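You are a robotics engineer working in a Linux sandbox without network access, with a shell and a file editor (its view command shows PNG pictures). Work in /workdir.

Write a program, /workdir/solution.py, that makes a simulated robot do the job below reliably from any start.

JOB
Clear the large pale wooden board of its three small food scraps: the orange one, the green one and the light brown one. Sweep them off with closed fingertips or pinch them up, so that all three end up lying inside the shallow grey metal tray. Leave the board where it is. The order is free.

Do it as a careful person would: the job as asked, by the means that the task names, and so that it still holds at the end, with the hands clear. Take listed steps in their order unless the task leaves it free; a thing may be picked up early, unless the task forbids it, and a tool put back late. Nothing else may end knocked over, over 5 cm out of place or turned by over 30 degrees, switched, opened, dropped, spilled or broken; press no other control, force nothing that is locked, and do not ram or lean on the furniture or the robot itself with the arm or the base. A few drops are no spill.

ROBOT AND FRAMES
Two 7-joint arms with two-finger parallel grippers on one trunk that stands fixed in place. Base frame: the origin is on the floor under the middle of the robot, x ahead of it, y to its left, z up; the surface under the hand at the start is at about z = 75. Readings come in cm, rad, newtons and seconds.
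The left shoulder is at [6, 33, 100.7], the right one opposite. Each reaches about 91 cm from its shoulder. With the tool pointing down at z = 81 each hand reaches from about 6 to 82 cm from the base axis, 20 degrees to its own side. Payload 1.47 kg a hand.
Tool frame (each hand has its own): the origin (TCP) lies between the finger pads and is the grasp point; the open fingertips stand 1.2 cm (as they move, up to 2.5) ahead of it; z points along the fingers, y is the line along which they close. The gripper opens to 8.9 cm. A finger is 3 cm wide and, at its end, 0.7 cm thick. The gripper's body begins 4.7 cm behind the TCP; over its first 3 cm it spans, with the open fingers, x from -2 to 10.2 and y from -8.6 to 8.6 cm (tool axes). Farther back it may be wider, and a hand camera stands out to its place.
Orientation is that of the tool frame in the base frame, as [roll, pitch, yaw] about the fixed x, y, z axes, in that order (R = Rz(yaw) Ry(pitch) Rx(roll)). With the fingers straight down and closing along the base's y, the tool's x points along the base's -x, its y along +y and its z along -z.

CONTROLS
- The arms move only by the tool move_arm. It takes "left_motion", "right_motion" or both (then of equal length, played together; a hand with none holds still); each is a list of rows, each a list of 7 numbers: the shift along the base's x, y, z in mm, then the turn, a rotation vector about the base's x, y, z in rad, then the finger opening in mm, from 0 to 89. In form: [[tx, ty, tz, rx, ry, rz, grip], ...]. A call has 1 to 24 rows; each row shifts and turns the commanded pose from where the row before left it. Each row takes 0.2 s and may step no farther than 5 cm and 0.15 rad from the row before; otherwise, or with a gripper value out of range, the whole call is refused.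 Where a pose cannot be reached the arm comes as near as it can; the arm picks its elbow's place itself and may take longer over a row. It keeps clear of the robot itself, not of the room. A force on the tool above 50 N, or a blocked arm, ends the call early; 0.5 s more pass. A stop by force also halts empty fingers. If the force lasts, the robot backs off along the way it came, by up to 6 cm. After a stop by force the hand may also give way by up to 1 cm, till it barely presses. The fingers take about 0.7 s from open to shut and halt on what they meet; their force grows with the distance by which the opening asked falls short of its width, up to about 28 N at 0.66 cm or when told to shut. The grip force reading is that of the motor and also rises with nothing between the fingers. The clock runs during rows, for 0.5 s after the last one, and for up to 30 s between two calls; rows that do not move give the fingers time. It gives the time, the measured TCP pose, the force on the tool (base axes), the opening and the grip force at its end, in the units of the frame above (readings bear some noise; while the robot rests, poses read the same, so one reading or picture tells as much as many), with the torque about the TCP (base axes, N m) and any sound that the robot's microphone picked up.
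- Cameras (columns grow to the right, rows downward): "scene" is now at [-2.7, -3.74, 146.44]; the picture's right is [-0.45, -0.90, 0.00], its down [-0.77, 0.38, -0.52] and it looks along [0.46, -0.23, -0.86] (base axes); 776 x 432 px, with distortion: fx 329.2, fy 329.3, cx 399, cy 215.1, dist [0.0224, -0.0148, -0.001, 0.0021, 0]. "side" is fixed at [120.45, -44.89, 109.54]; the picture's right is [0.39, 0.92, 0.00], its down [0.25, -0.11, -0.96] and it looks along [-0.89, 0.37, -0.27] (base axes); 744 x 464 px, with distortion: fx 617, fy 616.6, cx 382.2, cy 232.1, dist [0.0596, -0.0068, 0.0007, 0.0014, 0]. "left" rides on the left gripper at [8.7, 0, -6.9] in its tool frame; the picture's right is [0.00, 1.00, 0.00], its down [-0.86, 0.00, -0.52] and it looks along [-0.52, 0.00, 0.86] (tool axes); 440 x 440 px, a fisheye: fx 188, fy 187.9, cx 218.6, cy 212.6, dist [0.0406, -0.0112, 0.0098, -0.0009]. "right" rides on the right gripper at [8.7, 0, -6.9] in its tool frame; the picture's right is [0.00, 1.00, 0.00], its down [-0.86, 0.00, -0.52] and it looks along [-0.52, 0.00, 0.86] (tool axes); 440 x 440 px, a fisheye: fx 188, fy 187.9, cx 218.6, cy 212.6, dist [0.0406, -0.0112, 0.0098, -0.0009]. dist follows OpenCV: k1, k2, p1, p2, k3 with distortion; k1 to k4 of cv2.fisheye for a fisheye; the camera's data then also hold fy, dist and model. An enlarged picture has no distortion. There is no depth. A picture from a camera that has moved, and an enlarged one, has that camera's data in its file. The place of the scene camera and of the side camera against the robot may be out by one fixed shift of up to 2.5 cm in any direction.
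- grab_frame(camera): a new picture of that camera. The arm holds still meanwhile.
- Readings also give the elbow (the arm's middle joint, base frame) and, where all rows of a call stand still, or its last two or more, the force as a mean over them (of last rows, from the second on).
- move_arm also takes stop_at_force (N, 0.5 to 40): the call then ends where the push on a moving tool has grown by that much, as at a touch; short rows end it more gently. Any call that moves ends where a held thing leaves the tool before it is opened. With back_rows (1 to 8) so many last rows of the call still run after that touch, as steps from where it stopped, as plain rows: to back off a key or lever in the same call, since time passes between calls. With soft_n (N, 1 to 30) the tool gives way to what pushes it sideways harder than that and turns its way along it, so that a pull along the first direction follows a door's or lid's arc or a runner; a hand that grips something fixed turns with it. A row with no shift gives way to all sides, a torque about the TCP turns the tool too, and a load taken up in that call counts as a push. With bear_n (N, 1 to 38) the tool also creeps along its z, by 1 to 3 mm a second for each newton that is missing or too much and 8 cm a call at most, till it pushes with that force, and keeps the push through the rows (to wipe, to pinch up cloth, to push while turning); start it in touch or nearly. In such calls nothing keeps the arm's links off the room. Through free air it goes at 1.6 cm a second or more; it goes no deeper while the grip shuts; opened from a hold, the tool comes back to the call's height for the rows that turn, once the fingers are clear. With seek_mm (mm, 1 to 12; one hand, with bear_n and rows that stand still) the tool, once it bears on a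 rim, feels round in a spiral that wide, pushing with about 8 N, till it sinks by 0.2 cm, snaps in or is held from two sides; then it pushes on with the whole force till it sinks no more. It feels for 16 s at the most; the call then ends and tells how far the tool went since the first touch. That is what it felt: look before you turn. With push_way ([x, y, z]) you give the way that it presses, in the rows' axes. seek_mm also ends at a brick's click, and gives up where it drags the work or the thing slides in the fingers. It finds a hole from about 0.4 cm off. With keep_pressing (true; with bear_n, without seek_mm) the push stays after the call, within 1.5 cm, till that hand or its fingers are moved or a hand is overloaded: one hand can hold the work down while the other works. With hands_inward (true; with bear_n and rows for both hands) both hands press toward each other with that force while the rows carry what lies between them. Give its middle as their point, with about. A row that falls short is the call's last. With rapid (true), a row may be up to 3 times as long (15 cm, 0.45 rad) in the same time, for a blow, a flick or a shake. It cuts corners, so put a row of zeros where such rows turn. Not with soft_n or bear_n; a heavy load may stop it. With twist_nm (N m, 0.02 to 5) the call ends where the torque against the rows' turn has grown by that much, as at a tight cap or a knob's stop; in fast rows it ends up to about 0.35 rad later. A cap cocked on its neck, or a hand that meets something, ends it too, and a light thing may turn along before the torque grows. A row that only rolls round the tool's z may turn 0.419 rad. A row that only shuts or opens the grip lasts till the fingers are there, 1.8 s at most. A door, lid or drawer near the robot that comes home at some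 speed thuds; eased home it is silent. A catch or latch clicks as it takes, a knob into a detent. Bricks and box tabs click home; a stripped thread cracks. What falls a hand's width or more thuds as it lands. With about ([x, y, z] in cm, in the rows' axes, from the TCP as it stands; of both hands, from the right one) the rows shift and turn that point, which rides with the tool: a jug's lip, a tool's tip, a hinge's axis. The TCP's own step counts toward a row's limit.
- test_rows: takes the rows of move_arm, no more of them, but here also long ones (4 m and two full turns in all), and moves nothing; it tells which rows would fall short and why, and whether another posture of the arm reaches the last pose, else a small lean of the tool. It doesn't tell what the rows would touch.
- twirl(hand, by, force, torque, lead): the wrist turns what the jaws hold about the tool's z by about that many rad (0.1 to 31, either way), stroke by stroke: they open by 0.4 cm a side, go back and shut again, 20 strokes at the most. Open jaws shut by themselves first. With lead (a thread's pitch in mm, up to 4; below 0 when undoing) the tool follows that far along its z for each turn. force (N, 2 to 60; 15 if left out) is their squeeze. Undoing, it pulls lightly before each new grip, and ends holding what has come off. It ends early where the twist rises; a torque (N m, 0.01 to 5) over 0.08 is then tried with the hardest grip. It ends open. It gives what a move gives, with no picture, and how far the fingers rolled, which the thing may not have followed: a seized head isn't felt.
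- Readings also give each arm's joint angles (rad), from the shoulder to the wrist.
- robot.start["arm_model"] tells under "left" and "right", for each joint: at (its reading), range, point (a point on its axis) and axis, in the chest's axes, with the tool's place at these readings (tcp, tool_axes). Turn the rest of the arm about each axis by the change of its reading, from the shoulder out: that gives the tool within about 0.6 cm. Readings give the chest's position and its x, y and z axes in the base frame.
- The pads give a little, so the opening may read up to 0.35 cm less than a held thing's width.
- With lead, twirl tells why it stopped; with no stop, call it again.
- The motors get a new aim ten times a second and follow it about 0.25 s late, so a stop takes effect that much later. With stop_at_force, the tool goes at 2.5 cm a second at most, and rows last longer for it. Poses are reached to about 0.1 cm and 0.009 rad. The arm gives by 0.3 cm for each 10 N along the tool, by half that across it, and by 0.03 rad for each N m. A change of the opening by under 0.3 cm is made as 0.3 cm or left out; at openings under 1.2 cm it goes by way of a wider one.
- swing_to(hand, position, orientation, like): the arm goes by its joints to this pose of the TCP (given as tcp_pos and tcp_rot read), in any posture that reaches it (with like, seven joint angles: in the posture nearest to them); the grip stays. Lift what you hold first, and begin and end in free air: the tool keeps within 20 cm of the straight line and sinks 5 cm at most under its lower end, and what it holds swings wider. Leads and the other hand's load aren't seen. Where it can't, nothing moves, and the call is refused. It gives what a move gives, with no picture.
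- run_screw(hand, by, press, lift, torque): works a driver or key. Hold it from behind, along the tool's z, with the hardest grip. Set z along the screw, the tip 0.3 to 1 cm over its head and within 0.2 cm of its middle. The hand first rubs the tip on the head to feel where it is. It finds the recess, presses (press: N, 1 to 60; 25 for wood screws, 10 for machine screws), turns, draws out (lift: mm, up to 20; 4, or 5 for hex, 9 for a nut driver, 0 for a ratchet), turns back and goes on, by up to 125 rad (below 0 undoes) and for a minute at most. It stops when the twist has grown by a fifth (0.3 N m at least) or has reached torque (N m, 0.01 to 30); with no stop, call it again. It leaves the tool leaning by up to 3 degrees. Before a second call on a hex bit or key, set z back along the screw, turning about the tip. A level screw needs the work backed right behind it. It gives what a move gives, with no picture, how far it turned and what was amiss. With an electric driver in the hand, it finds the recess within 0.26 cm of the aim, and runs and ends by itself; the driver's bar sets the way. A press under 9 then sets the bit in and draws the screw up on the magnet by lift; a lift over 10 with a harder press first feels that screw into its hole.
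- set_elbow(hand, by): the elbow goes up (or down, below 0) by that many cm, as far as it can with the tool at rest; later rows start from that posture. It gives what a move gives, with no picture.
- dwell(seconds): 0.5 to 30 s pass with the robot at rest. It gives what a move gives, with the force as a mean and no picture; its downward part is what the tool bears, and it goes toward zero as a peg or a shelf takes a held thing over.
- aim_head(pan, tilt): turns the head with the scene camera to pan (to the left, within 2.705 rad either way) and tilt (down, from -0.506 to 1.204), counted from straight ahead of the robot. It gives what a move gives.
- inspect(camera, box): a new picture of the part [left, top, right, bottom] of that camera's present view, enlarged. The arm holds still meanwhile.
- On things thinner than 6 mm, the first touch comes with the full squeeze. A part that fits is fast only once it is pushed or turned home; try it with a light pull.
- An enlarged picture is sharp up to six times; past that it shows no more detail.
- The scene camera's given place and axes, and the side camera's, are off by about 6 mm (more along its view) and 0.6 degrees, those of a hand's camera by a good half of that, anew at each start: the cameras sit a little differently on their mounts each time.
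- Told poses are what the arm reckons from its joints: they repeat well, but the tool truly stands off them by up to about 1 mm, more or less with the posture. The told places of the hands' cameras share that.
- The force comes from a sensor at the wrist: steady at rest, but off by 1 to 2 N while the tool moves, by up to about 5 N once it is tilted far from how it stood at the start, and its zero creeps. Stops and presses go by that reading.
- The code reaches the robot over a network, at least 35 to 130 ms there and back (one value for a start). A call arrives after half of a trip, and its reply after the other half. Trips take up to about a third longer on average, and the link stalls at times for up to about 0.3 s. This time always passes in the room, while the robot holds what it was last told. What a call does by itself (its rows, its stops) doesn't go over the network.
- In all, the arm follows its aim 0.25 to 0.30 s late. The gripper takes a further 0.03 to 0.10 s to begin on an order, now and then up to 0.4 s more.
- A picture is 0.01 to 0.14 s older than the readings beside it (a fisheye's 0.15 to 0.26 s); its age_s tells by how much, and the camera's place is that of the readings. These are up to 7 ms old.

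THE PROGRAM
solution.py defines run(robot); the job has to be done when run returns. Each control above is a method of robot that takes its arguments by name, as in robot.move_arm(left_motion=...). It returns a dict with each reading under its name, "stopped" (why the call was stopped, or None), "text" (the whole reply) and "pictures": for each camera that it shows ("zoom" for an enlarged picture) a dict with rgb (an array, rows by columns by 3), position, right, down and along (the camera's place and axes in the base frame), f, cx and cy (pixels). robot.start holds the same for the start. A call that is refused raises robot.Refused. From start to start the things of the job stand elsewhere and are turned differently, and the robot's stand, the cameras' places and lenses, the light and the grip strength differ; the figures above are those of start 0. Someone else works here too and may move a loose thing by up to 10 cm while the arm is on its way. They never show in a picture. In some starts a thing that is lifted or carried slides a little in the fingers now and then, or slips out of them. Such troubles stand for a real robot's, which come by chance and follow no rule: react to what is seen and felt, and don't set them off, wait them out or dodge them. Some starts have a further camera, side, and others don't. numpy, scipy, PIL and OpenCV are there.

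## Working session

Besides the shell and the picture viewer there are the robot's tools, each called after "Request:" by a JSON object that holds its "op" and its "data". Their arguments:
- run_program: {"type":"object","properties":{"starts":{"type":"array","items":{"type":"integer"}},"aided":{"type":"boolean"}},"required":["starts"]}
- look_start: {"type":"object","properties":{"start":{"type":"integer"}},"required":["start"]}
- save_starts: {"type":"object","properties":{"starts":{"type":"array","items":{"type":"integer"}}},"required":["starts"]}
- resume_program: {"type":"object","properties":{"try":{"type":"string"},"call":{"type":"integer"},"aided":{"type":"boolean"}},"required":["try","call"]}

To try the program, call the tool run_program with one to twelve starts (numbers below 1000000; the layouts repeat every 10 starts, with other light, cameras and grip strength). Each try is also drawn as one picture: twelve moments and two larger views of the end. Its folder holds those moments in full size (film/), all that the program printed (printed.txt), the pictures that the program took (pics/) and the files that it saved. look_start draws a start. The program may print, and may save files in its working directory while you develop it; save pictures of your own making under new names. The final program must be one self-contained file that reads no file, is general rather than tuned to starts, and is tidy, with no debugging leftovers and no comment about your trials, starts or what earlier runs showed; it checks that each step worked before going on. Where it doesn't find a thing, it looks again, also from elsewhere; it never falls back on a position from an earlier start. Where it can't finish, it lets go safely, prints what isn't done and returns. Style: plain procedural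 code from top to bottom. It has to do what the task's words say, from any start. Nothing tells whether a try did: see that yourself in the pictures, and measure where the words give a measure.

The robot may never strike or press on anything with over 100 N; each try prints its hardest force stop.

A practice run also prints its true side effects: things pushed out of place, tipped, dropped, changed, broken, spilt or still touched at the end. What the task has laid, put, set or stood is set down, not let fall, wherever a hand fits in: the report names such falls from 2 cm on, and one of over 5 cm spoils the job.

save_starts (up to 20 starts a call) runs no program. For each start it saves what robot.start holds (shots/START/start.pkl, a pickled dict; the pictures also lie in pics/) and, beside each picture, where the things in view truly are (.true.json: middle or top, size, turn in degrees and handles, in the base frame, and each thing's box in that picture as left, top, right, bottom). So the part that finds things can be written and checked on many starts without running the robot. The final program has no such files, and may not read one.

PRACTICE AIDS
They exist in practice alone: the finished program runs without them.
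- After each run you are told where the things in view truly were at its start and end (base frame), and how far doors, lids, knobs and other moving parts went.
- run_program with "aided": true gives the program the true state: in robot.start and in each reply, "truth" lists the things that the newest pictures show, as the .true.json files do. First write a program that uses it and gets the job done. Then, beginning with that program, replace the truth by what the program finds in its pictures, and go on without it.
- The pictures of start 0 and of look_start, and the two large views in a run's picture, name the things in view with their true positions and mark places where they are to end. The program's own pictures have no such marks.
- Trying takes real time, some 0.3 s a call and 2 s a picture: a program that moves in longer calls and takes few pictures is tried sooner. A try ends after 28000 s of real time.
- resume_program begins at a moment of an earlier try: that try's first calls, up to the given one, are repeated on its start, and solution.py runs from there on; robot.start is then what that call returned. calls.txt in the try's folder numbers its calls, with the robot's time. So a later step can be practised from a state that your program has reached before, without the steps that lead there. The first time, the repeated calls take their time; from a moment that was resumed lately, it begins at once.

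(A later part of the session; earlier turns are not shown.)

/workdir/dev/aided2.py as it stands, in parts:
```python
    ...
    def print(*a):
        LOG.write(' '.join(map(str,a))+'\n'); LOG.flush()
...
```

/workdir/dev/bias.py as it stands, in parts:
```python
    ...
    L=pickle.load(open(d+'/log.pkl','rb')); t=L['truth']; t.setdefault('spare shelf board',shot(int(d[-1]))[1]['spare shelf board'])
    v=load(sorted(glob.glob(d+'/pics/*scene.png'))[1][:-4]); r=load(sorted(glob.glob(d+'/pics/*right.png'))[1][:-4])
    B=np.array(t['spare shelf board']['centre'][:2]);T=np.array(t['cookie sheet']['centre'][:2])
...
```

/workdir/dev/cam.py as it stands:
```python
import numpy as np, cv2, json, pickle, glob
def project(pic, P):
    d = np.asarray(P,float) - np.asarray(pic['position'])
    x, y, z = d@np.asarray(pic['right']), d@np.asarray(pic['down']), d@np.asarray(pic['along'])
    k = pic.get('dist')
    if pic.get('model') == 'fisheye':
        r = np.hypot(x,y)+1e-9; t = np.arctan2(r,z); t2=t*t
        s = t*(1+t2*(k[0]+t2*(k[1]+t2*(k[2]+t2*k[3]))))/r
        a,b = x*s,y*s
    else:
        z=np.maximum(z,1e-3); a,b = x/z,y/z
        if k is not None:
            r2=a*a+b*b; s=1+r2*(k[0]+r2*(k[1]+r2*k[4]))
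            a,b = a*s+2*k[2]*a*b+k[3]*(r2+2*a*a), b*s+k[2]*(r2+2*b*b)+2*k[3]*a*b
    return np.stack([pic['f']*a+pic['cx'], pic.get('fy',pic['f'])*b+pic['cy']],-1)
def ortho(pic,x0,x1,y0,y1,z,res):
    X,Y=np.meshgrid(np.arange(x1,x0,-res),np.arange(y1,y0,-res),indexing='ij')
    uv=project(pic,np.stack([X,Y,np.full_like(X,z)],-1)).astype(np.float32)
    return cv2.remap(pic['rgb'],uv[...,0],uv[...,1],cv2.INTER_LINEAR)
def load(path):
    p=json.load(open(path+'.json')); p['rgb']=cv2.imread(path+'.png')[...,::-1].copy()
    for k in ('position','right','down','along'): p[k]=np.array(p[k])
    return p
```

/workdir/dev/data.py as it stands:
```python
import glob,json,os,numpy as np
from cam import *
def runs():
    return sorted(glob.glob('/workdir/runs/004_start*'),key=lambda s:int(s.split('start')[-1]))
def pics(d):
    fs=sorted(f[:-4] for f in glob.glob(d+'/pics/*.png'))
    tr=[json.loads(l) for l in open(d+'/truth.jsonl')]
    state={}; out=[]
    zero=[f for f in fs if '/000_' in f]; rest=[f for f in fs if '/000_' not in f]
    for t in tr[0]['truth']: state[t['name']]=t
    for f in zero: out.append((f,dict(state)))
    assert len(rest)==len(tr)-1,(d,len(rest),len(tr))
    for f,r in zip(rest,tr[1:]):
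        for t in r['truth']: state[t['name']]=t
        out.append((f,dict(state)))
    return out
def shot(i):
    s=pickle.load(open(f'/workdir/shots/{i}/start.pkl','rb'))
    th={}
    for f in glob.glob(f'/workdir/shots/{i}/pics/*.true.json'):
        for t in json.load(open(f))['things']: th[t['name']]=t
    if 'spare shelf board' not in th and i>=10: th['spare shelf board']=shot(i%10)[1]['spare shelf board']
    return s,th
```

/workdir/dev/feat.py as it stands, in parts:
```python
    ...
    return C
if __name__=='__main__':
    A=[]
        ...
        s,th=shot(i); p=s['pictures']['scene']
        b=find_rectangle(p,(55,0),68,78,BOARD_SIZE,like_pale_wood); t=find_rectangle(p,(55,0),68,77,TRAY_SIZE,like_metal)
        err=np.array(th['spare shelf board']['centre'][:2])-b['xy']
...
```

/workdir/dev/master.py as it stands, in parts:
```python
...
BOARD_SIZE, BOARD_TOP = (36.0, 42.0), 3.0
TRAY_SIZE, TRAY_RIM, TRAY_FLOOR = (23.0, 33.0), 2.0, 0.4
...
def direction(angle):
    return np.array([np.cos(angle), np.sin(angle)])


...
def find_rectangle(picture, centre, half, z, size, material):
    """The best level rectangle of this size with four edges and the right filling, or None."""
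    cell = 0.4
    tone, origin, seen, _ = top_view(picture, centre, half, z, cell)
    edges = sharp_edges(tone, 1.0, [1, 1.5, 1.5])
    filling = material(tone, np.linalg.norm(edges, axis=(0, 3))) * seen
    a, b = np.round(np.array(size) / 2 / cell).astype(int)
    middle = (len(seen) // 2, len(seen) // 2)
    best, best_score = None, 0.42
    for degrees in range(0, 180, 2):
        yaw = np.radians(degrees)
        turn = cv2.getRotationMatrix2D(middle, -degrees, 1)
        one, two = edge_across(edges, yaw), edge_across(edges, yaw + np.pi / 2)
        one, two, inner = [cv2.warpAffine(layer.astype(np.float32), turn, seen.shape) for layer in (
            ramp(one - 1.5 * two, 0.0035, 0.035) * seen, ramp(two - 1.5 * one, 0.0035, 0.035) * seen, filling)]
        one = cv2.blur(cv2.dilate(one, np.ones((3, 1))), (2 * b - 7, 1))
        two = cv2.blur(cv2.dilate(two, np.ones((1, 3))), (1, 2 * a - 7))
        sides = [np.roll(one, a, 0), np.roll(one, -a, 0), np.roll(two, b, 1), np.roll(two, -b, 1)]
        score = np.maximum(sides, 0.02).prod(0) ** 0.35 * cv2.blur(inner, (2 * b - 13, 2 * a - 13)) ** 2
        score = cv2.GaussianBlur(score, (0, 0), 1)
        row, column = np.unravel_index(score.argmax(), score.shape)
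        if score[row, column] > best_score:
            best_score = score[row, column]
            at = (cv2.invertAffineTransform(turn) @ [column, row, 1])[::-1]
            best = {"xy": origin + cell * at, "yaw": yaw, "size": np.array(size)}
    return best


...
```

Request:
{"op": "run_program", "data": {"starts": [101,102,103,104,105,106,107,108,109,110]}}

```text
start 101: the program ran to its end; ended at 153 s after 92 calls; force stops 0; side effects: none; picture: runs/011_start101/film.png
truly, at the start (base frame, cm): orange peel scrap middle [47.5, 20.5, 78.8], turned 90.0 degrees; cookie sheet middle [45.4, -27.8, 76.0], turned 178.0 degrees; potato scrap middle [52.7, 11.6, 78.7], turned 91.0 degrees; lime scrap middle [59.4, 23.4, 78.7], turned 90.0 degrees; spare shelf board middle [57.5, 15.5, 76.5], turned -180.0 degrees; orange middle [70.3, -22.5, 78.8]; apple middle [75.0, -15.3, 78.8], turned 90.0 degrees; fruit bowl middle [75.0, -20.0, 78.6], turned 90.0 degrees; water bill envelope middle [52.0, 53.0, 75.2], turned 96.0 degrees; apple middle [79.1, -22.3, 78.8], turned -170.0 degrees; calculator TOTAL key middle [74.3, 39.7, 76.8], slid to -0.0 (shut 0.0, open 0.2); calculator TIMES key middle [74.3, 42.9, 76.8], slid to -0.0 (shut 0.0, open 0.2); calculator PLUS key middle [77.0, 39.7, 76.8], slid to -0.0 (shut 0.0, open 0.2)
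truly, at the end (base frame, cm): orange peel scrap middle [47.5, -18.8, 76.2], turned 99.0 degrees; cookie sheet middle [45.4, -27.8, 76.0], turned 178.0 degrees; potato scrap middle [47.1, -22.4, 76.1], turned 75.0 degrees; lime scrap middle [42.0, -22.3, 76.1], turned 80.0 degrees; water bill envelope middle [52.0, 53.0, 75.2], turned 96.0 degrees; junk mail envelope middle [53.0, 67.0, 76.0], turned 94.0 degrees; junk mail envelope middle [53.0, 67.0, 75.6], turned 91.0 degrees; junk mail envelope middle [53.0, 67.0, 75.2], turned 88.0 degrees; calculator 00 key middle [74.3, 46.1, 76.8], slid to -0.0 (shut 0.0, open 0.2); calculator TIMES key middle [74.3, 42.9, 76.8], slid to -0.0 (shut 0.0, open 0.2); calculator 0 key middle [74.3, 49.3, 76.8], slid to -0.0 (shut 0.0, open 0.2)
truly, parts that move: calculator TOTAL key slides from 0 (shut) to 2 (open) mm: -0 at the start, -0 to -0 on the way, -0 at the end; calculator TIMES key slides from 0 (shut) to 2 (open) mm: -0 at the start, -0 to -0 on the way, -0 at the end; calculator PLUS key slides from 0 (shut) to 2 (open) mm: -0 at the start, -0 to -0 on the way, -0 at the end; calculator 00 key slides from 0 (shut) to 2 (open) mm: -0 at the start, -0 to -0 on the way, -0 at the end; calculator 0 key slides from 0 (shut) to 2 (open) mm: -0 at the start, -0 to -0 on the way, -0 at the end; calculator MINUS key slides from 0 (shut) to 2 (open) mm: -0 at the start, -0 to -0 on the way, -0 at the end; calculator 3 key slides from 0 (shut) to 2 (open) mm: -0 at the start, -0 to -0 on the way, -0 at the end; calculator CLEAR key slides from 0 (shut) to 2 (open) mm: -0 at the start, -0 to -0 on the way, -0 at the end
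The light brown scrap is no longer under the hand.
The light brown scrap was set down on the tray.
The orange scrap was set down on the tray.
The green scrap was set down on the tray.
Done: the three scraps lie in the tray and the board is clear.

start 102: the program ran to its end; ended at 124 s after 70 calls; force stops 0; side effects: none; picture: runs/011_start102/film.png
truly, at the start (base frame, cm): orange peel scrap middle [42.5, 15.5, 78.8], turned 90.0 degrees; cookie sheet middle [43.1, -33.8, 76.0], turned -179.0 degrees; potato scrap middle [47.7, 6.6, 78.7], turned 91.0 degrees; lime scrap middle [54.4, 18.4, 78.7], turned 90.0 degrees; spare shelf board middle [52.5, 10.5, 76.5], turned -180.0 degrees; orange middle [65.3, -27.5, 78.8]; calculator TOTAL key middle [69.3, 34.7, 76.8], slid to -0.0 (shut 0.0, open 0.2); water bill envelope middle [47.0, 48.0, 75.2], turned 96.0 degrees; calculator TIMES key middle [69.3, 37.9, 76.8], slid to -0.0 (shut 0.0, open 0.2); apple middle [70.0, -20.3, 78.8], turned 90.0 degrees; calculator PLUS key middle [72.0, 34.7, 76.8], slid to -0.0 (shut 0.0, open 0.2); fruit bowl middle [70.0, -25.0, 78.6], turned 90.0 degrees; calculator 3 key middle [72.0, 37.9, 76.8], slid to -0.0 (shut 0.0, open 0.2); calculator 00 key middle [69.3, 41.1, 76.8], slid to -0.0 (shut 0.0, open 0.2); calculator MINUS key middle [74.7, 34.7, 76.8], slid to -0.0 (shut 0.0, open 0.2); calculator 2 key middle [72.0, 41.1, 76.8], slid to -0.0 (shut 0.0, open 0.2)
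truly, at the end (base frame, cm): orange peel scrap middle [39.8, -28.0, 76.2], turned 101.0 degrees; cookie sheet middle [43.1, -33.8, 76.0], turned -179.0 degrees; potato scrap middle [44.4, -25.9, 76.1], turned 75.0 degrees; lime scrap middle [41.1, -22.4, 76.1], turned 82.0 degrees; water bill envelope middle [47.0, 48.0, 75.2], turned 96.0 degrees; junk mail envelope middle [48.0, 62.0, 76.0], turned 94.0 degrees; junk mail envelope middle [48.0, 62.0, 75.6], turned 91.0 degrees; junk mail envelope middle [48.0, 62.0, 75.2], turned 88.0 degrees; calculator 0 key middle [69.3, 44.3, 76.8], slid to -0.0 (shut 0.0, open 0.2); orange middle [65.3, -27.5, 78.8]; calculator 00 key middle [69.3, 41.1, 76.8], slid to -0.0 (shut 0.0, open 0.2); calculator TIMES key middle [69.3, 37.9, 76.8], slid to -0.0 (shut 0.0, open 0.2); calculator TOTAL key middle [69.3, 34.7, 76.8], slid to -0.0 (shut 0.0, open 0.2); calculator 1 key middle [72.0, 44.3, 76.8], slid to -0.0 (shut 0.0, open 0.2); junk mail envelope middle [48.0, 75.0, 76.0], turned 94.0 degrees; calculator 2 key middle [72.0, 41.1, 76.8], slid to -0.0 (shut 0.0, open 0.2)
truly, parts that move: calculator TOTAL key slides from 0 (shut) to 2 (open) mm: -0 at the start, -0 to -0 on the way, -0 at the end; calculator TIMES key slides from 0 (shut) to 2 (open) mm: -0 at the start, -0 to -0 on the way, -0 at the end; calculator PLUS key slides from 0 (shut) to 2 (open) mm: -0 at the start, -0 to -0 on the way, -0 at the end; calculator 3 key slides from 0 (shut) to 2 (open) mm: -0 at the start, -0 to -0 on the way, -0 at the end; calculator 00 key slides from 0 (shut) to 2 (open) mm: -0 at the start, -0 to -0 on the way, -0 at the end; calculator MINUS key slides from 0 (shut) to 2 (open) mm: -0 at the start, -0 to -0 on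 the way, -0 at the end; calculator 2 key slides from 0 (shut) to 2 (open) mm: -0 at the start, -0 to -0 on the way, -0 at the end; calculator 6 key slides from 0 (shut) to 2 (open) mm: -0 at the start, -0 to -0 on the way, -0 at the end
The light brown scrap was set down on the tray.
The orange scrap was set down on the tray.
The green scrap was set down on the tray.
Done: the three scraps lie in the tray and the board is clear.

start 103: the program ran to its end; ended at 143 s after 89 calls; force stops 0; side effects: none; picture: runs/011_start103/film.png
truly, at the start (base frame, cm): orange peel scrap middle [42.5, 25.5, 78.8], turned 90.0 degrees; cookie sheet middle [43.3, -23.9, 76.0], turned 9.0 degrees; potato scrap middle [47.7, 16.6, 78.7], turned 91.0 degrees; lime scrap middle [54.4, 28.4, 78.7], turned 90.0 degrees; calculator TOTAL key middle [69.3, 44.7, 76.8], slid to -0.0 (shut 0.0, open 0.2); water bill envelope middle [47.0, 58.0, 75.2], turned 96.0 degrees; calculator TIMES key middle [69.3, 47.9, 76.8], slid to -0.0 (shut 0.0, open 0.2); calculator 00 key middle [69.3, 51.1, 76.8], slid to -0.0 (shut 0.0, open 0.2); spare shelf board middle [52.5, 20.5, 76.5], turned -180.0 degrees; calculator PLUS key middle [72.0, 44.7, 76.8], slid to -0.0 (shut 0.0, open 0.2); calculator 3 key middle [72.0, 47.9, 76.8], slid to -0.0 (shut 0.0, open 0.2); calculator 0 key middle [69.3, 54.3, 76.8], slid to -0.0 (shut 0.0, open 0.2); calculator 2 key middle [72.0, 51.1, 76.8], slid to -0.0 (shut 0.0, open 0.2); calculator MINUS key middle [74.7, 44.7, 76.8], slid to -0.0 (shut 0.0, open 0.2); calculator 6 key middle [74.7, 47.9, 76.8], slid to -0.0 (shut 0.0, open 0.2); calculator 1 key middle [72.0, 54.3, 76.8], slid to -0.0 (shut 0.0, open 0.2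)
truly, at the end (base frame, cm): orange peel scrap middle [43.7, -13.1, 76.2], turned 89.0 degrees; cookie sheet middle [43.3, -23.9, 76.0], turned 9.0 degrees; potato scrap middle [44.6, -17.8, 76.1], turned 70.0 degrees; lime scrap middle [39.6, -18.0, 76.1], turned 82.0 degrees; water bill envelope middle [47.0, 58.0, 75.2], turned 96.0 degrees; calculator TOTAL key middle [69.3, 44.7, 76.8], slid to -0.0 (shut 0.0, open 0.2); calculator TIMES key middle [69.3, 47.9, 76.8], slid to -0.0 (shut 0.0, open 0.2); junk mail envelope middle [48.0, 72.0, 76.0], turned 94.0 degrees; calculator 00 key middle [69.3, 51.1, 76.8], slid to -0.0 (shut 0.0, open 0.2); spare shelf board middle [52.5, 20.5, 76.5], turned -180.0 degrees; junk mail envelope middle [48.0, 72.0, 75.6], turned 91.0 degrees; junk mail envelope middle [48.0, 72.0, 75.2], turned 88.0 degrees; calculator 0 key middle [69.3, 54.3, 76.8], slid to -0.0 (shut 0.0, open 0.2); calculator PLUS key middle [72.0, 44.7, 76.8], slid to -0.0 (shut 0.0, open 0.2); calculator 3 key middle [72.0, 47.9, 76.8], slid to -0.0 (shut 0.0, open 0.2); calculator 2 key middle [72.0, 51.1, 76.8], slid to -0.0 (shut 0.0, open 0.2)
truly, parts that move: calculator TOTAL key slides from 0 (shut) to 2 (open) mm: -0 at the start, -0 to -0 on the way, -0 at the end; calculator TIMES key slides from 0 (shut) to 2 (open) mm: -0 at the start, -0 to -0 on the way, -0 at the end; calculator 00 key slides from 0 (shut) to 2 (open) mm: -0 at the start, -0 to -0 on the way, -0 at the end; calculator PLUS key slides from 0 (shut) to 2 (open) mm: -0 at the start, -0 to -0 on the way, -0 at the end; calculator 3 key slides from 0 (shut) to 2 (open) mm: -0 at the start, -0 to -0 on the way, -0 at the end; calculator 0 key slides from 0 (shut) to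 2 (open) mm: -0 at the start, -0 to -0 on the way, -0 at the end; calculator 2 key slides from 0 (shut) to 2 (open) mm: -0 at the start, -0 to -0 on the way, -0 at the end; calculator MINUS key slides from 0 (shut) to 2 (open) mm: -0 at the start, -0 to -0 on the way, -0 at the end
The light brown scrap was set down on the tray.
The orange scrap was set down on the tray.
The green scrap was set down on the tray.
Not done: the board and the tray were not both found.

start 104: the program ran to its end; ended at 147 s after 89 calls; force stops 0; side effects: none; picture: runs/011_start104/film.png
truly, at the start (base frame, cm): orange peel scrap middle [42.5, 20.5, 78.8], turned 90.0 degrees; cookie sheet middle [42.6, -26.2, 76.0], turned 9.0 degrees; potato scrap middle [47.7, 11.6, 78.7], turned 91.0 degrees; lime scrap middle [54.4, 23.4, 78.7], turned 90.0 degrees; spare shelf board middle [52.5, 15.5, 76.5], turned -180.0 degrees; orange middle [65.3, -22.5, 78.8]; apple middle [70.0, -15.3, 78.8], turned 90.0 degrees; fruit bowl middle [70.0, -20.0, 78.6], turned 90.0 degrees; apple middle [74.1, -22.4, 78.8], turned -170.0 degrees; water bill envelope middle [47.0, 53.0, 75.2], turned 96.0 degrees; calculator TOTAL key middle [69.3, 39.7, 76.8], slid to -0.0 (shut 0.0, open 0.2); calculator TIMES key middle [69.3, 42.9, 76.8], slid to -0.0 (shut 0.0, open 0.2)
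truly, at the end (base frame, cm): orange peel scrap middle [41.4, -15.1, 76.2], turned 88.0 degrees; cookie sheet middle [42.6, -26.2, 76.0], turned 8.0 degrees; potato scrap middle [44.0, -19.6, 76.1], turned 70.0 degrees; lime scrap middle [39.4, -22.0, 76.1], turned 85.0 degrees; water bill envelope middle [47.0, 53.0, 75.2], turned 96.0 degrees; junk mail envelope middle [48.0, 67.0, 76.0], turned 94.0 degrees; junk mail envelope middle [48.0, 67.0, 75.6], turned 91.0 degrees; junk mail envelope middle [48.0, 67.0, 75.2], turned 88.0 degrees; calculator 00 key middle [69.3, 46.1, 76.8], slid to -0.0 (shut 0.0, open 0.2); calculator TIMES key middle [69.3, 42.9, 76.8], slid to -0.0 (shut 0.0, open 0.2); calculator 0 key middle [69.3, 49.3, 76.8], slid to -0.0 (shut 0.0, open 0.2); calculator TOTAL key middle [69.3, 39.7, 76.8], slid to -0.0 (shut 0.0, open 0.2); calculator 2 key middle [72.0, 46.1, 76.8], slid to -0.0 (shut 0.0, open 0.2); calculator 3 key middle [72.0, 42.9, 76.8], slid to -0.0 (shut 0.0, open 0.2); calculator 1 key middle [72.0, 49.3, 76.8], slid to -0.0 (shut 0.0, open 0.2); calculator PLUS key middle [72.0, 39.7, 76.8], slid to -0.0 (shut 0.0, open 0.2)
truly, parts that move: calculator TOTAL key slides from 0 (shut) to 2 (open) mm: -0 at the start, -0 to -0 on the way, -0 at the end; calculator TIMES key slides from 0 (shut) to 2 (open) mm: -0 at the start, -0 to -0 on the way, -0 at the end; calculator 00 key slides from 0 (shut) to 2 (open) mm: -0 at the start, -0 to -0 on the way, -0 at the end; calculator 0 key slides from 0 (shut) to 2 (open) mm: -0 at the start, -0 to -0 on the way, -0 at the end; calculator 2 key slides from 0 (shut) to 2 (open) mm: -0 at the start, -0 to -0 on the way, -0 at the end; calculator 3 key slides from 0 (shut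) to 2 (open) mm: -0 at the start, -0 to -0 on the way, -0 at the end; calculator 1 key slides from 0 (shut) to 2 (open) mm: -0 at the start, -0 to -0 on the way, -0 at the end; calculator PLUS key slides from 0 (shut) to 2 (open) mm: -0 at the start, -0 to -0 on the way, -0 at the end
The light brown scrap was set down on the tray.
The orange scrap was set down on the tray.
The green scrap was set down on the tray.
Done: the three scraps lie in the tray and the board is clear.

start 105: the program ran to its end; ended at 169 s after 104 calls; force stops 0; side effects: none; picture: runs/011_start105/film.png
truly, at the start (base frame, cm): orange peel scrap middle [37.5, 20.5, 78.8], turned 90.0 degrees; cookie sheet middle [38.9, -27.7, 76.0], turned -88.0 degrees; potato scrap middle [42.7, 11.6, 78.7], turned 91.0 degrees; lime scrap middle [49.4, 23.4, 78.7], turned 90.0 degrees; calculator TOTAL key middle [64.3, 39.7, 76.8], slid to -0.0 (shut 0.0, open 0.2); calculator TIMES key middle [64.3, 42.9, 76.8], slid to -0.0 (shut 0.0, open 0.2); calculator PLUS key middle [67.0, 39.7, 76.8], slid to -0.0 (shut 0.0, open 0.2); calculator 00 key middle [64.3, 46.1, 76.8], slid to -0.0 (shut 0.0, open 0.2); calculator 3 key middle [67.0, 42.9, 76.8], slid to -0.0 (shut 0.0, open 0.2); spare shelf board middle [47.5, 15.5, 76.5], turned -180.0 degrees; orange middle [60.3, -22.5, 78.8]; calculator MINUS key middle [69.7, 39.7, 76.8], slid to -0.0 (shut 0.0, open 0.2); calculator 0 key middle [64.3, 49.3, 76.8], slid to -0.0 (shut 0.0, open 0.2); calculator 2 key middle [67.0, 46.1, 76.8], slid to -0.0 (shut 0.0, open 0.2); calculator 6 key middle [69.7, 42.9, 76.8], slid to -0.0 (shut 0.0, open 0.2); water bill envelope middle [42.0, 53.0, 75.2], turned 96.0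 degrees
truly, at the end (base frame, cm): orange peel scrap middle [35.5, -21.8, 76.2], turned 97.0 degrees; cookie sheet middle [38.9, -27.7, 76.0], turned -88.0 degrees; potato scrap middle [40.5, -22.1, 76.1], turned 73.0 degrees; lime scrap middle [46.6, -22.2, 76.1], turned 83.0 degrees; water bill envelope middle [42.0, 53.0, 75.2], turned 96.0 degrees; junk mail envelope middle [43.0, 67.0, 76.0], turned 94.0 degrees; calculator 00 key middle [64.3, 46.1, 76.8], slid to -0.0 (shut 0.0, open 0.2); calculator TIMES key middle [64.3, 42.9, 76.8], slid to -0.0 (shut 0.0, open 0.2); calculator 0 key middle [64.3, 49.3, 76.8], slid to -0.0 (shut 0.0, open 0.2); junk mail envelope middle [43.0, 67.0, 75.6], turned 91.0 degrees; calculator TOTAL key middle [64.3, 39.7, 76.8], slid to -0.0 (shut 0.0, open 0.2); junk mail envelope middle [43.0, 67.0, 75.2], turned 88.0 degrees; calculator 2 key middle [67.0, 46.1, 76.8], slid to -0.0 (shut 0.0, open 0.2); calculator 3 key middle [67.0, 42.9, 76.8], slid to -0.0 (shut 0.0, open 0.2); calculator 1 key middle [67.0, 49.3, 76.8], slid to -0.0 (shut 0.0, open 0.2); calculator PLUS key middle [67.0, 39.7, 76.8], slid to -0.0 (shut 0.0, open 0.2)
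truly, parts that move: calculator TOTAL key slides from 0 (shut) to 2 (open) mm: -0 at the start, -0 to -0 on the way, -0 at the end; calculator TIMES key slides from 0 (shut) to 2 (open) mm: -0 at the start, -0 to -0 on the way, -0 at the end; calculator PLUS key slides from 0 (shut) to 2 (open) mm: -0 at the start, -0 to -0 on the way, -0 at the end; calculator 00 key slides from 0 (shut) to 2 (open) mm: -0 at the start, -0 to -0 on the way, -0 at the end; calculator 3 key slides from 0 (shut) to 2 (open) mm: -0 at the start, -0 to -0 on the way, -0 at the end; calculator MINUS key slides from 0 (shut) to 2 (open) mm: -0 at the start, -0 to -0 on the way, -0 at the end; calculator 0 key slides from 0 (shut) to 2 (open) mm: -0 at the start, -0 to -0 on the way, -0 at the end; calculator 2 key slides from 0 (shut) to 2 (open) mm: -0 at the start, -0 to -0 on the way, -0 at the end
The light brown scrap was set down on the tray.
The orange scrap was set down on the tray.
The green scrap was set down on the tray.
Not done: the board and the tray were not both found.

start 106: the program ran to its end; ended at 117 s after 69 calls; force stops 0; side effects: none; picture: runs/011_start106/film.png
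truly, at the start (base frame, cm): orange peel scrap middle [42.5, 20.5, 78.8], turned 90.0 degrees; cookie sheet middle [42.3, -28.9, 76.0], turned 3.0 degrees; potato scrap middle [47.7, 11.6, 78.7], turned 91.0 degrees; lime scrap middle [54.4, 23.4, 78.7], turned 90.0 degrees; orange middle [65.3, -22.5, 78.8]; apple middle [70.0, -15.3, 78.8], turned 90.0 degrees; spare shelf board middle [52.5, 15.5, 76.5], turned -180.0 degrees; fruit bowl middle [70.0, -20.0, 78.6], turned 90.0 degrees; apple middle [74.1, -22.3, 78.8], turned -170.0 degrees; water bill envelope middle [47.0, 53.0, 75.2], turned 96.0 degrees; calculator TOTAL key middle [69.3, 39.7, 76.8], slid to -0.0 (shut 0.0, open 0.2)
truly, at the end (base frame, cm): orange peel scrap middle [41.1, -19.8, 76.2], turned 90.0 degrees; cookie sheet middle [42.3, -28.9, 76.0], turned 3.0 degrees; potato scrap middle [44.5, -23.1, 76.1], turned 54.0 degrees; lime scrap middle [54.4, 23.4, 78.7], turned 90.0 degrees; water bill envelope middle [47.0, 53.0, 75.2], turned 96.0 degrees; junk mail envelope middle [48.0, 67.0, 76.0], turned 94.0 degrees; junk mail envelope middle [48.0, 67.0, 75.6], turned 91.0 degrees; junk mail envelope middle [48.0, 67.0, 75.2], turned 88.0 degrees; calculator 00 key middle [69.3, 46.1, 76.8], slid to -0.0 (shut 0.0, open 0.2); calculator TIMES key middle [69.3, 42.9, 76.8], slid to -0.0 (shut 0.0, open 0.2); calculator 0 key middle [69.3, 49.3, 76.8], slid to -0.0 (shut 0.0, open 0.2); calculator TOTAL key middle [69.3, 39.7, 76.8], slid to -0.0 (shut 0.0, open 0.2); calculator 2 key middle [72.0, 46.1, 76.8], slid to -0.0 (shut 0.0, open 0.2); calculator 3 key middle [72.0, 42.9, 76.8], slid to -0.0 (shut 0.0, open 0.2); calculator 1 key middle [72.0, 49.3, 76.8], slid to -0.0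 (shut 0.0, open 0.2); calculator PLUS key middle [72.0, 39.7, 76.8], slid to -0.0 (shut 0.0, open 0.2)
truly, parts that move: calculator TOTAL key slides from 0 (shut) to 2 (open) mm: -0 at the start, -0 to -0 on the way, -0 at the end; calculator 00 key slides from 0 (shut) to 2 (open) mm: -0 at the start, -0 to -0 on the way, -0 at the end; calculator TIMES key slides from 0 (shut) to 2 (open) mm: -0 at the start, -0 to -0 on the way, -0 at the end; calculator 0 key slides from 0 (shut) to 2 (open) mm: -0 at the start, -0 to -0 on the way, -0 at the end; calculator 2 key slides from 0 (shut) to 2 (open) mm: -0 at the start, -0 to -0 on the way, -0 at the end; calculator 3 key slides from 0 (shut) to 2 (open) mm: -0 at the start, -0 to -0 on the way, -0 at the end; calculator 1 key slides from 0 (shut) to 2 (open) mm: -0 at the start, -0 to -0 on the way, -0 at the end; calculator PLUS key slides from 0 (shut) to 2 (open) mm: -0 at the start, -0 to -0 on the way, -0 at the end
The light brown scrap was set down on the tray.
The orange scrap was set down on the tray.
Not done: the board and the tray were not both found.

start 107: the program ran to its end; ended at 121 s after 73 calls; force stops 0; side effects: none; picture: runs/011_start107/film.png
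truly, at the start (base frame, cm): orange peel scrap middle [42.5, 20.5, 78.8], turned 90.0 degrees; cookie sheet middle [42.7, -28.3, 76.0], turned 16.0 degrees; potato scrap middle [47.7, 11.6, 78.7], turned 91.0 degrees; lime scrap middle [54.4, 23.4, 78.7], turned 90.0 degrees; orange middle [65.3, -22.5, 78.8]; apple middle [70.0, -15.3, 78.8], turned 90.0 degrees; fruit bowl middle [70.0, -20.0, 78.6], turned 90.0 degrees; spare shelf board middle [52.5, 15.5, 76.5], turned -180.0 degrees; apple middle [74.1, -22.4, 78.8], turned -170.0 degrees; water bill envelope middle [47.0, 53.0, 75.2], turned 96.0 degrees
truly, at the end (base frame, cm): orange peel scrap middle [43.2, -18.6, 76.2], turned 91.0 degrees; cookie sheet middle [42.7, -28.3, 76.0], turned 15.0 degrees; potato scrap middle [44.0, -22.5, 76.1], turned 77.0 degrees; lime scrap middle [39.1, -24.3, 76.1], turned 76.0 degrees; water bill envelope middle [47.0, 53.0, 75.2], turned 96.0 degrees; junk mail envelope middle [48.0, 67.0, 76.0], turned 94.0 degrees; junk mail envelope middle [48.0, 67.0, 75.6], turned 91.0 degrees; junk mail envelope middle [48.0, 67.0, 75.2], turned 88.0 degrees; calculator 00 key middle [69.3, 46.1, 76.8], slid to -0.0 (shut 0.0, open 0.2); calculator TIMES key middle [69.3, 42.9, 76.8], slid to -0.0 (shut 0.0, open 0.2); calculator 0 key middle [69.3, 49.3, 76.8], slid to -0.0 (shut 0.0, open 0.2); calculator TOTAL key middle [69.3, 39.7, 76.8], slid to -0.0 (shut 0.0, open 0.2); calculator 2 key middle [72.0, 46.1, 76.8], slid to -0.0 (shut 0.0, open 0.2); calculator 3 key middle [72.0, 42.9, 76.8], slid to -0.0 (shut 0.0, open 0.2); calculator 1 key middle [72.0, 49.3, 76.8], slid to -0.0 (shut 0.0, open 0.2); calculator PLUS key middle [72.0, 39.7, 76.8], slid to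 -0.0 (shut 0.0, open 0.2)
truly, parts that move: calculator 00 key slides from 0 (shut) to 2 (open) mm: -0 at the start, -0 to -0 on the way, -0 at the end; calculator TIMES key slides from 0 (shut) to 2 (open) mm: -0 at the start, -0 to -0 on the way, -0 at the end; calculator 0 key slides from 0 (shut) to 2 (open) mm: -0 at the start, -0 to -0 on the way, -0 at the end; calculator TOTAL key slides from 0 (shut) to 2 (open) mm: -0 at the start, -0 to -0 on the way, -0 at the end; calculator 2 key slides from 0 (shut) to 2 (open) mm: -0 at the start, -0 to -0 on the way, -0 at the end; calculator 3 key slides from 0 (shut) to 2 (open) mm: -0 at the start, -0 to -0 on the way, -0 at the end; calculator 1 key slides from 0 (shut) to 2 (open) mm: -0 at the start, -0 to -0 on the way, -0 at the end; calculator PLUS key slides from 0 (shut) to 2 (open) mm: -0 at the start, -0 to -0 on the way, -0 at the end
The light brown scrap was set down on the tray.
The orange scrap was set down on the tray.
The green scrap was set down on the tray.
Done: the three scraps lie in the tray and the board is clear.

start 108: the program ran to its end; ended at 121 s after 70 calls; force stops 0; side effects: none; picture: runs/011_start108/film.png
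truly, at the start (base frame, cm): orange peel scrap middle [37.5, 15.5, 78.8], turned 90.0 degrees; cookie sheet middle [35.7, -32.5, 76.0], turned -177.0 degrees; potato scrap middle [42.7, 6.6, 78.7], turned 91.0 degrees; lime scrap middle [49.4, 18.4, 78.7], turned 90.0 degrees; spare shelf board middle [47.5, 10.5, 76.5], turned -180.0 degrees; calculator TOTAL key middle [64.3, 34.7, 76.8], slid to -0.0 (shut 0.0, open 0.2); calculator PLUS key middle [67.0, 34.7, 76.8], slid to -0.0 (shut 0.0, open 0.2); calculator TIMES key middle [64.3, 37.9, 76.8], slid to -0.0 (shut 0.0, open 0.2); orange middle [60.3, -27.5, 78.8]; apple middle [65.0, -20.3, 78.8], turned 90.0 degrees; calculator 3 key middle [67.0, 37.9, 76.8], slid to -0.0 (shut 0.0, open 0.2); calculator MINUS key middle [69.7, 34.7, 76.8], slid to -0.0 (shut 0.0, open 0.2); calculator 00 key middle [64.3, 41.1, 76.8], slid to -0.0 (shut 0.0, open 0.2); calculator 6 key middle [69.7, 37.9, 76.8], slid to -0.0 (shut 0.0, open 0.2); calculator 2 key middle [67.0, 41.1, 76.8], slid to -0.0 (shut 0.0, open 0.2); calculator CLEAR key middle [72.4, 34.7, 76.8], slid to -0.0 (shut 0.0, open 0.2)
truly, at the end (base frame, cm): orange peel scrap middle [35.1, -21.4, 76.2], turned 99.0 degrees; cookie sheet middle [35.7, -32.5, 76.0], turned -177.0 degrees; potato scrap middle [37.6, -26.0, 76.1], turned 70.0 degrees; lime scrap middle [40.6, -22.2, 76.1], turned 85.0 degrees; water bill envelope middle [42.0, 48.0, 75.2], turned 96.0 degrees; junk mail envelope middle [43.0, 62.0, 76.0], turned 94.0 degrees; junk mail envelope middle [43.0, 62.0, 75.6], turned 91.0 degrees; junk mail envelope middle [43.0, 62.0, 75.2], turned 88.0 degrees; calculator 0 key middle [64.3, 44.3, 76.8], slid to -0.0 (shut 0.0,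 open 0.2); calculator 00 key middle [64.3, 41.1, 76.8], slid to -0.0 (shut 0.0, open 0.2); orange middle [60.3, -27.5, 78.8]; calculator TIMES key middle [64.3, 37.9, 76.8], slid to -0.0 (shut 0.0, open 0.2); calculator TOTAL key middle [64.3, 34.7, 76.8], slid to -0.0 (shut 0.0, open 0.2); calculator 1 key middle [67.0, 44.3, 76.8], slid to -0.0 (shut 0.0, open 0.2); calculator 2 key middle [67.0, 41.1, 76.8], slid to -0.0 (shut 0.0, open 0.2); calculator 3 key middle [67.0, 37.9, 76.8], slid to -0.0 (shut 0.0, open 0.2)
truly, parts that move: calculator TOTAL key slides from 0 (shut) to 2 (open) mm: -0 at the start, -0 to -0 on the way, -0 at the end; calculator PLUS key slides from 0 (shut) to 2 (open) mm: -0 at the start, -0 to -0 on the way, -0 at the end; calculator TIMES key slides from 0 (shut) to 2 (open) mm: -0 at the start, -0 to -0 on the way, -0 at the end; calculator 3 key slides from 0 (shut) to 2 (open) mm: -0 at the start, -0 to -0 on the way, -0 at the end; calculator MINUS key slides from 0 (shut) to 2 (open) mm: -0 at the start, -0 to -0 on the way, -0 at the end; calculator 00 key slides from 0 (shut) to 2 (open) mm: -0 at the start, -0 to -0 on the way, -0 at the end; calculator 6 key slides from 0 (shut) to 2 (open) mm: -0 at the start, -0 to -0 on the way, -0 at the end; calculator 2 key slides from 0 (shut) to 2 (open) mm: -0 at the start, -0 to -0 on the way, -0 at the end
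The light brown scrap was set down on the tray.
The orange scrap was set down on the tray.
The green scrap was set down on the tray.
Done: the three scraps lie in the tray and the board is clear.

start 109: the program ran to its end; ended at 120 s after 70 calls; force stops 0; side effects: none; picture: runs/011_start109/film.png
truly, at the start (base frame, cm): orange peel scrap middle [42.5, 15.5, 78.8], turned 90.0 degrees; cookie sheet middle [42.9, -32.9, 76.0], turned -11.0 degrees; potato scrap middle [47.7, 6.6, 78.7], turned 91.0 degrees; lime scrap middle [54.4, 18.4, 78.7], turned 90.0 degrees; spare shelf board middle [52.5, 10.5, 76.5], turned -180.0 degrees; water bill envelope middle [47.0, 48.0, 75.2], turned 96.0 degrees; calculator TOTAL key middle [69.3, 34.7, 76.8], slid to -0.0 (shut 0.0, open 0.2); calculator TIMES key middle [69.3, 37.9, 76.8], slid to -0.0 (shut 0.0, open 0.2); calculator PLUS key middle [72.0, 34.7, 76.8], slid to -0.0 (shut 0.0, open 0.2); calculator 00 key middle [69.3, 41.1, 76.8], slid to -0.0 (shut 0.0, open 0.2); orange middle [65.3, -27.5, 78.8]; calculator 3 key middle [72.0, 37.9, 76.8], slid to -0.0 (shut 0.0, open 0.2); calculator 0 key middle [69.3, 44.3, 76.8], slid to -0.0 (shut 0.0, open 0.2); calculator 2 key middle [72.0, 41.1, 76.8], slid to -0.0 (shut 0.0, open 0.2); calculator MINUS key middle [74.7, 34.7, 76.8], slid to -0.0 (shut 0.0, open 0.2); apple middle [70.0, -20.3, 78.8], turned 90.0 degrees
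truly, at the end (base frame, cm): orange peel scrap middle [45.2, -22.6, 76.2], turned 105.0 degrees; cookie sheet middle [42.9, -32.9, 76.0], turned -11.0 degrees; potato scrap middle [43.8, -26.6, 76.1], turned 72.0 degrees; lime scrap middle [39.5, -25.1, 76.1], turned 87.0 degrees; water bill envelope middle [47.0, 48.0, 75.2], turned 96.0 degrees; junk mail envelope middle [48.0, 62.0, 76.0], turned 94.0 degrees; junk mail envelope middle [48.0, 62.0, 75.6], turned 91.0 degrees; junk mail envelope middle [48.0, 62.0, 75.2], turned 88.0 degrees; calculator 0 key middle [69.3, 44.3, 76.8], slid to -0.0 (shut 0.0, open 0.2); orange middle [65.3, -27.5, 78.8]; calculator 00 key middle [69.3, 41.1, 76.8], slid to -0.0 (shut 0.0, open 0.2); calculator TIMES key middle [69.3, 37.9, 76.8], slid to -0.0 (shut 0.0, open 0.2); calculator TOTAL key middle [69.3, 34.7, 76.8], slid to -0.0 (shut 0.0, open 0.2); calculator 1 key middle [72.0, 44.3, 76.8], slid to -0.0 (shut 0.0, open 0.2); calculator 2 key middle [72.0, 41.1, 76.8], slid to -0.0 (shut 0.0, open 0.2); junk mail envelope middle [48.0, 75.0, 76.0], turned 94.0 degrees
truly, parts that move: calculator TOTAL key slides from 0 (shut) to 2 (open) mm: -0 at the start, -0 to -0 on the way, -0 at the end; calculator TIMES key slides from 0 (shut) to 2 (open) mm: -0 at the start, -0 to -0 on the way, -0 at the end; calculator PLUS key slides from 0 (shut) to 2 (open) mm: -0 at the start, -0 to -0 on the way, -0 at the end; calculator 00 key slides from 0 (shut) to 2 (open) mm: -0 at the start, -0 to -0 on the way, -0 at the end; calculator 3 key slides from 0 (shut) to 2 (open) mm: -0 at the start, -0 to -0 on the way, -0 at the end; calculator 0 key slides from 0 (shut) to 2 (open) mm: -0 at the start, -0 to -0 on the way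, -0 at the end; calculator 2 key slides from 0 (shut) to 2 (open) mm: -0 at the start, -0 to -0 on the way, -0 at the end; calculator MINUS key slides from 0 (shut) to 2 (open) mm: -0 at the start, -0 to -0 on the way, -0 at the end
The light brown scrap was set down on the tray.
The orange scrap was set down on the tray.
The green scrap was set down on the tray.
Done: the three scraps lie in the tray and the board is clear.

start 110: the program ran to its end; ended at 115 s after 66 calls; force stops 0; side effects: none; picture: runs/011_start110/film.png
truly, at the start (base frame, cm): orange peel scrap middle [47.5, 15.5, 78.8], turned 90.0 degrees; cookie sheet middle [47.9, -31.0, 76.0], turned -10.0 degrees; potato scrap middle [52.7, 6.6, 78.7], turned 91.0 degrees; lime scrap middle [59.4, 18.4, 78.7], turned 90.0 degrees; calculator TOTAL key middle [74.3, 34.7, 76.8], slid to -0.0 (shut 0.0, open 0.2); spare shelf board middle [57.5, 10.5, 76.5], turned -180.0 degrees; calculator TIMES key middle [74.3, 37.9, 76.8], slid to -0.0 (shut 0.0, open 0.2); calculator PLUS key middle [77.0, 34.7, 76.8], slid to -0.0 (shut 0.0, open 0.2); calculator 00 key middle [74.3, 41.1, 76.8], slid to -0.0 (shut 0.0, open 0.2); calculator 3 key middle [77.0, 37.9, 76.8], slid to -0.0 (shut 0.0, open 0.2); calculator MINUS key middle [79.7, 34.7, 76.8], slid to -0.0 (shut 0.0, open 0.2); calculator 2 key middle [77.0, 41.1, 76.8], slid to -0.0 (shut 0.0, open 0.2); calculator 0 key middle [74.3, 44.3, 76.8], slid to -0.0 (shut 0.0, open 0.2); water bill envelope middle [52.0, 48.0, 75.2], turned 96.0 degrees; calculator 6 key middle [79.7, 37.9, 76.8], slid to -0.0 (shut 0.0, open 0.2); calculator 1 key middle [77.0, 44.3, 76.8], slid to -0.0 (shut 0.0, open 0.2)
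truly, at the end (base frame, cm): orange peel scrap middle [48.7, -16.6, 75.9], turned 64.0 degrees; cookie sheet middle [47.9, -31.0, 76.0], turned -10.0 degrees; potato scrap middle [48.9, -23.2, 76.1], turned 70.0 degrees; lime scrap middle [44.5, -25.9, 76.1], turned 87.0 degrees; water bill envelope middle [52.0, 48.0, 75.2], turned 96.0 degrees; junk mail envelope middle [53.0, 62.0, 76.0], turned 94.0 degrees; junk mail envelope middle [53.0, 62.0, 75.6], turned 91.0 degrees; junk mail envelope middle [53.0, 62.0, 75.2], turned 88.0 degrees; junk mail envelope middle [53.0, 75.0, 76.0], turned 94.0 degrees; orange middle [70.3, -27.5, 78.8]; junk mail envelope middle [53.0, 75.0, 75.6], turned 91.0 degrees; calculator 0 key middle [74.3, 44.3, 76.8], slid to -0.0 (shut 0.0, open 0.2)
truly, parts that move: calculator TOTAL key slides from 0 (shut) to 2 (open) mm: -0 at the start, -0 to -0 on the way, -0 at the end; calculator TIMES key slides from 0 (shut) to 2 (open) mm: -0 at the start, -0 to -0 on the way, -0 at the end; calculator PLUS key slides from 0 (shut) to 2 (open) mm: -0 at the start, -0 to -0 on the way, -0 at the end; calculator 00 key slides from 0 (shut) to 2 (open) mm: -0 at the start, -0 to -0 on the way, -0 at the end; calculator 3 key slides from 0 (shut) to 2 (open) mm: -0 at the start, -0 to -0 on the way, -0 at the end; calculator MINUS key slides from 0 (shut) to 2 (open) mm: -0 at the start, -0 to -0 on the way, -0 at the end; calculator 2 key slides from 0 (shut) to 2 (open) mm: -0 at the start, -0 to -0 on the way, -0 at the end; calculator 0 key slides from 0 (shut) to 2 (open) mm: -0 at the start, -0 to -0 on the way, -0 at the end
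The light brown scrap was set down on the tray.
The orange scrap did not arrive over the tray.
The green scrap was set down on the tray.
Done: the three scraps lie in the tray and the board is clear.
```

```bash
cd /workdir; for s in 103 105 106; do ls runs/011_start$s/pics | grep png | tail -16 | tr '\n' ' '; echo; done
cat > dev/dbg_rect.py <<'E'
from feat import *
from cam import load
import inspect,re
src=inspect.getsource(S.find_rectangle).replace('0.42','0.0').replace('"size": np.array(size)}','"size": np.array(size),"score":best_score,"sides":np.round([float(x[row,column]) for x in sides],2),"fill":float(cv2.blur(inner, (2 * b - 13, 2 * a - 13))[row,column])}')
g=dict(vars(S)); exec(src,g); fr=g['find_rectangle']
def fmt(r): return '%s %3.0f s%.2f %s f%.2f'%(r['xy'].round(1),np.degrees(r['yaw']),r['score'],r['sides'],r['fill'])
if __name__=='__main__':
  for s in sys.argv[1:]:
    d=glob.glob('/workdir/runs/*_start'+s)[-1]; T=np.array(shot(int(s[-1]))[1]['cookie sheet']['centre'][:2]); print(s,T)
    for f in sorted(glob.glob(d+'/pics/*right.png'))[1:]:
        print('  ',f[-13:-4],fmt(fr(load(f[:-4]),T,28,77,TRAY_SIZE,like_metal)))
    for f in sorted(glob.glob(d+'/pics/*scene.png'))[1:]:
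        p=load(f[:-4]); print('  ',f[-13:-4],fmt(fr(p,(55,0),68,77,TRAY_SIZE,like_metal)),'|',fmt(fr(p,(55,0),68,78,BOARD_SIZE,like_pale_wood)))
E
python3 dev/dbg_rect.py 103 105 106
```

```text
066_zoom.png 068_left.png 069_zoom.png 076_left.png 084_scene.png 085_left.png 087_left.png 091_scene.png 092_left.png 094_left.png 098_scene.png 099_left.png 101_left.png 105_scene.png 106_left.png 108_left.png 
083_zoom.png 085_left.png 086_zoom.png 093_left.png 102_scene.png 103_left.png 105_left.png 109_scene.png 110_left.png 112_left.png 116_scene.png 117_left.png 119_left.png 123_scene.png 124_left.png 126_left.png 
042_zoom.png 044_left.png 045_zoom.png 052_left.png 060_scene.png 061_left.png 063_left.png 067_scene.png 068_left.png 070_left.png 074_scene.png 075_left.png 077_left.png 081_scene.png 082_left.png 084_left.png 
103 [ 43.3 -23.9]
   006_right [ 43.  -24.8]  10 s0.63 [0.85 1.   0.91 1.  ] f0.84
   035_right [ 43.  -24.8]  10 s0.59 [0.85 1.   0.92 1.  ] f0.81
   060_right [ 43.  -24.8]  10 s0.52 [0.85 1.   0.92 1.  ] f0.76
   005_scene [ 40.1 -23.5]   8 s0.76 [0.65 1.   0.99 0.97] f0.97 | [49. 20.]   0 s0.91 [1. 1. 1. 1.] f0.97
   034_scene [ 40.1 -23.5]   8 s0.67 [0.62 1.   0.99 0.97] f0.91 | [49. 20.]   0 s0.92 [1. 1. 1. 1.] f0.98
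   059_scene [ 40.1 -23.5]   8 s0.57 [0.63 1.   0.99 0.98] f0.84 | [49. 20.]   0 s0.95 [1. 1. 1. 1.] f0.99
   084_scene [94.6 56.2] 176 s0.52 [1.   0.95 0.66 0.74] f0.84 | [49. 20.]   0 s0.97 [1. 1. 1. 1.] f1.00
   091_scene [95.8 56.2] 166 s0.55 [0.97 0.94 0.8  0.73] f0.84 | [49. 20.]   0 s0.97 [1. 1. 1. 1.] f1.00
   098_scene [94.6 56. ]   0 s0.58 [1.   1.   0.75 0.62] f0.88 | [49.4 19.6]   0 s0.98 [1.   1.   1.   0.99] f1.00
   105_scene [95.1 55.7] 168 s0.55 [0.97 0.98 0.66 0.75] f0.86 | [49.  19.6]   0 s0.97 [1. 1. 1. 1.] f1.00
105 [ 38.9 -27.7]
   007_right [ 38.9 -28.5]  90 s0.68 [0.97 1.   0.98 1.  ] f0.84
   036_right [ 38.9 -28.5]  90 s0.63 [0.97 1.   0.98 1.  ] f0.81
   077_right [ 38.9 -28.5]  90 s0.55 [0.97 1.   0.98 1.  ] f0.76
   006_scene [ 38.6 -25.2]  90 s0.71 [1.   0.96 0.97 0.79] f0.91 | [48.2 17.2]   0 s0.92 [1. 1. 1. 1.] f0.97
   035_scene [ 38.6 -25.2]  90 s0.65 [1.   0.97 0.98 0.8 ] f0.86 | [48.2 17.2]   0 s0.94 [1. 1. 1. 1.] f0.98
   062_scene [94.8 52.9] 174 s0.57 [1.   0.98 0.58 0.81] f0.88 | [48.2 17.2]   0 s0.96 [1. 1. 1. 1.] f0.99
   069_scene [96.5 53.2] 170 s0.63 [0.98 0.98 0.82 0.81] f0.87 | [48.6 16.8]   0 s0.96 [1. 1. 1. 1.] f0.99
   076_scene [ 38.2 -24.8]  90 s0.56 [1.   1.   0.95 0.86] f0.80 | [47.4 17.2]   0 s0.96 [1. 1. 1. 1.] f0.99
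   102_scene [94.8 53.3] 174 s0.59 [1.   0.98 0.65 0.81] f0.88 | [48.2 17.2]   0 s0.99 [1. 1. 1. 1.] f1.00
   109_scene [96.5 53.2] 170 s0.63 [0.99 0.95 0.82 0.81] f0.88 | [48.6 16.8]   0 s0.99 [1. 1. 1. 1.] f1.00
   116_scene [93.6 53.5] 174 s0.54 [1.   0.92 0.54 0.76] f0.88 | [47.4 17.2]   0 s0.98 [1.   1.   1.   0.99] f1.00
   123_scene [95.5 54. ] 168 s0.60 [0.97 0.98 0.8  0.74] f0.87 | [48.2 17.6]   0 s0.98 [1. 1. 1. 1.] f1.00
106 [ 42.3 -28.9]
   007_right [ 42.3 -30.1]   2 s0.60 [0.96 1.   0.95 1.  ] f0.81
   036_right [ 42.3 -30.1]   2 s0.56 [0.97 1.   0.94 1.  ] f0.79
   006_scene [ 40.5 -27.5]   4 s0.74 [0.61 1.   1.   1.  ] f0.96 | [51.4 16.8]   0 s0.90 [1. 1. 1. 1.] f0.97
   035_scene [ 40.5 -27.5]   4 s0.67 [0.61 1.   1.   1.  ] f0.91 | [51.4 16.8]   0 s0.92 [1. 1. 1. 1.] f0.98
   060_scene [99.1 53.6] 168 s0.63 [0.96 0.9  0.86 0.76] f0.89 | [51.4 16.8]   0 s0.95 [1. 1. 1. 1.] f0.99
   067_scene [98.7 53.7] 168 s0.62 [0.94 0.94 0.87 0.77] f0.88 | [51.4 17.2]   0 s0.95 [1. 1. 1. 1.] f0.99
   074_scene [98.6 53.6] 170 s0.64 [0.95 0.91 0.87 0.74] f0.90 | [51.  16.4]   0 s0.94 [1. 1. 1. 1.] f0.99
   081_scene [98.2 53.7] 170 s0.65 [0.93 0.9  0.77 0.77] f0.91 | [50.6 16.8]   0 s0.94 [1. 1. 1. 1.] f0.99
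```

```bash
cd /workdir; cat > dev/prof.py <<'E'
from feat import *
from cam import load
rows=[]
for d in sorted(glob.glob('/workdir/runs/011_start*'))[:8]:
    t=shot(int(d[-1]))[1]['cookie sheet']; T=np.array(t['centre'][:2]); a=np.radians(t['yaw'])
    ims=[]
    for f in (sorted(glob.glob(d+'/pics/*right.png'))[-1],):
        p=load(f[:-4]); u,v=np.meshgrid(np.arange(-15,15,0.1),np.arange(-20,20,0.1),indexing='ij')
        P=np.concatenate([T+u[...,None]*direction(a)+v[...,None]*direction(a+np.pi/2),np.full(u.shape+(1,),77.)],-1)
        uv=project(p,P).astype(np.float32); im=cv2.remap(p['rgb'],uv[...,0],uv[...,1],cv2.INTER_CUBIC)[...,::-1].copy()
        cv2.rectangle(im,(35,35),(365,265),(0,255,0),1); rows.append(im)
p=load('/workdir/runs/011_start106/pics/060_scene'); rows.append(cv2.resize(p['rgb'][...,::-1],(400,300)))
cv2.imwrite('/workdir/pics/a.png',np.vstack([np.hstack(rows[i:i+3]) for i in (0,3,6)]))
E
python3 dev/prof.py
```

```text
(no output)
```

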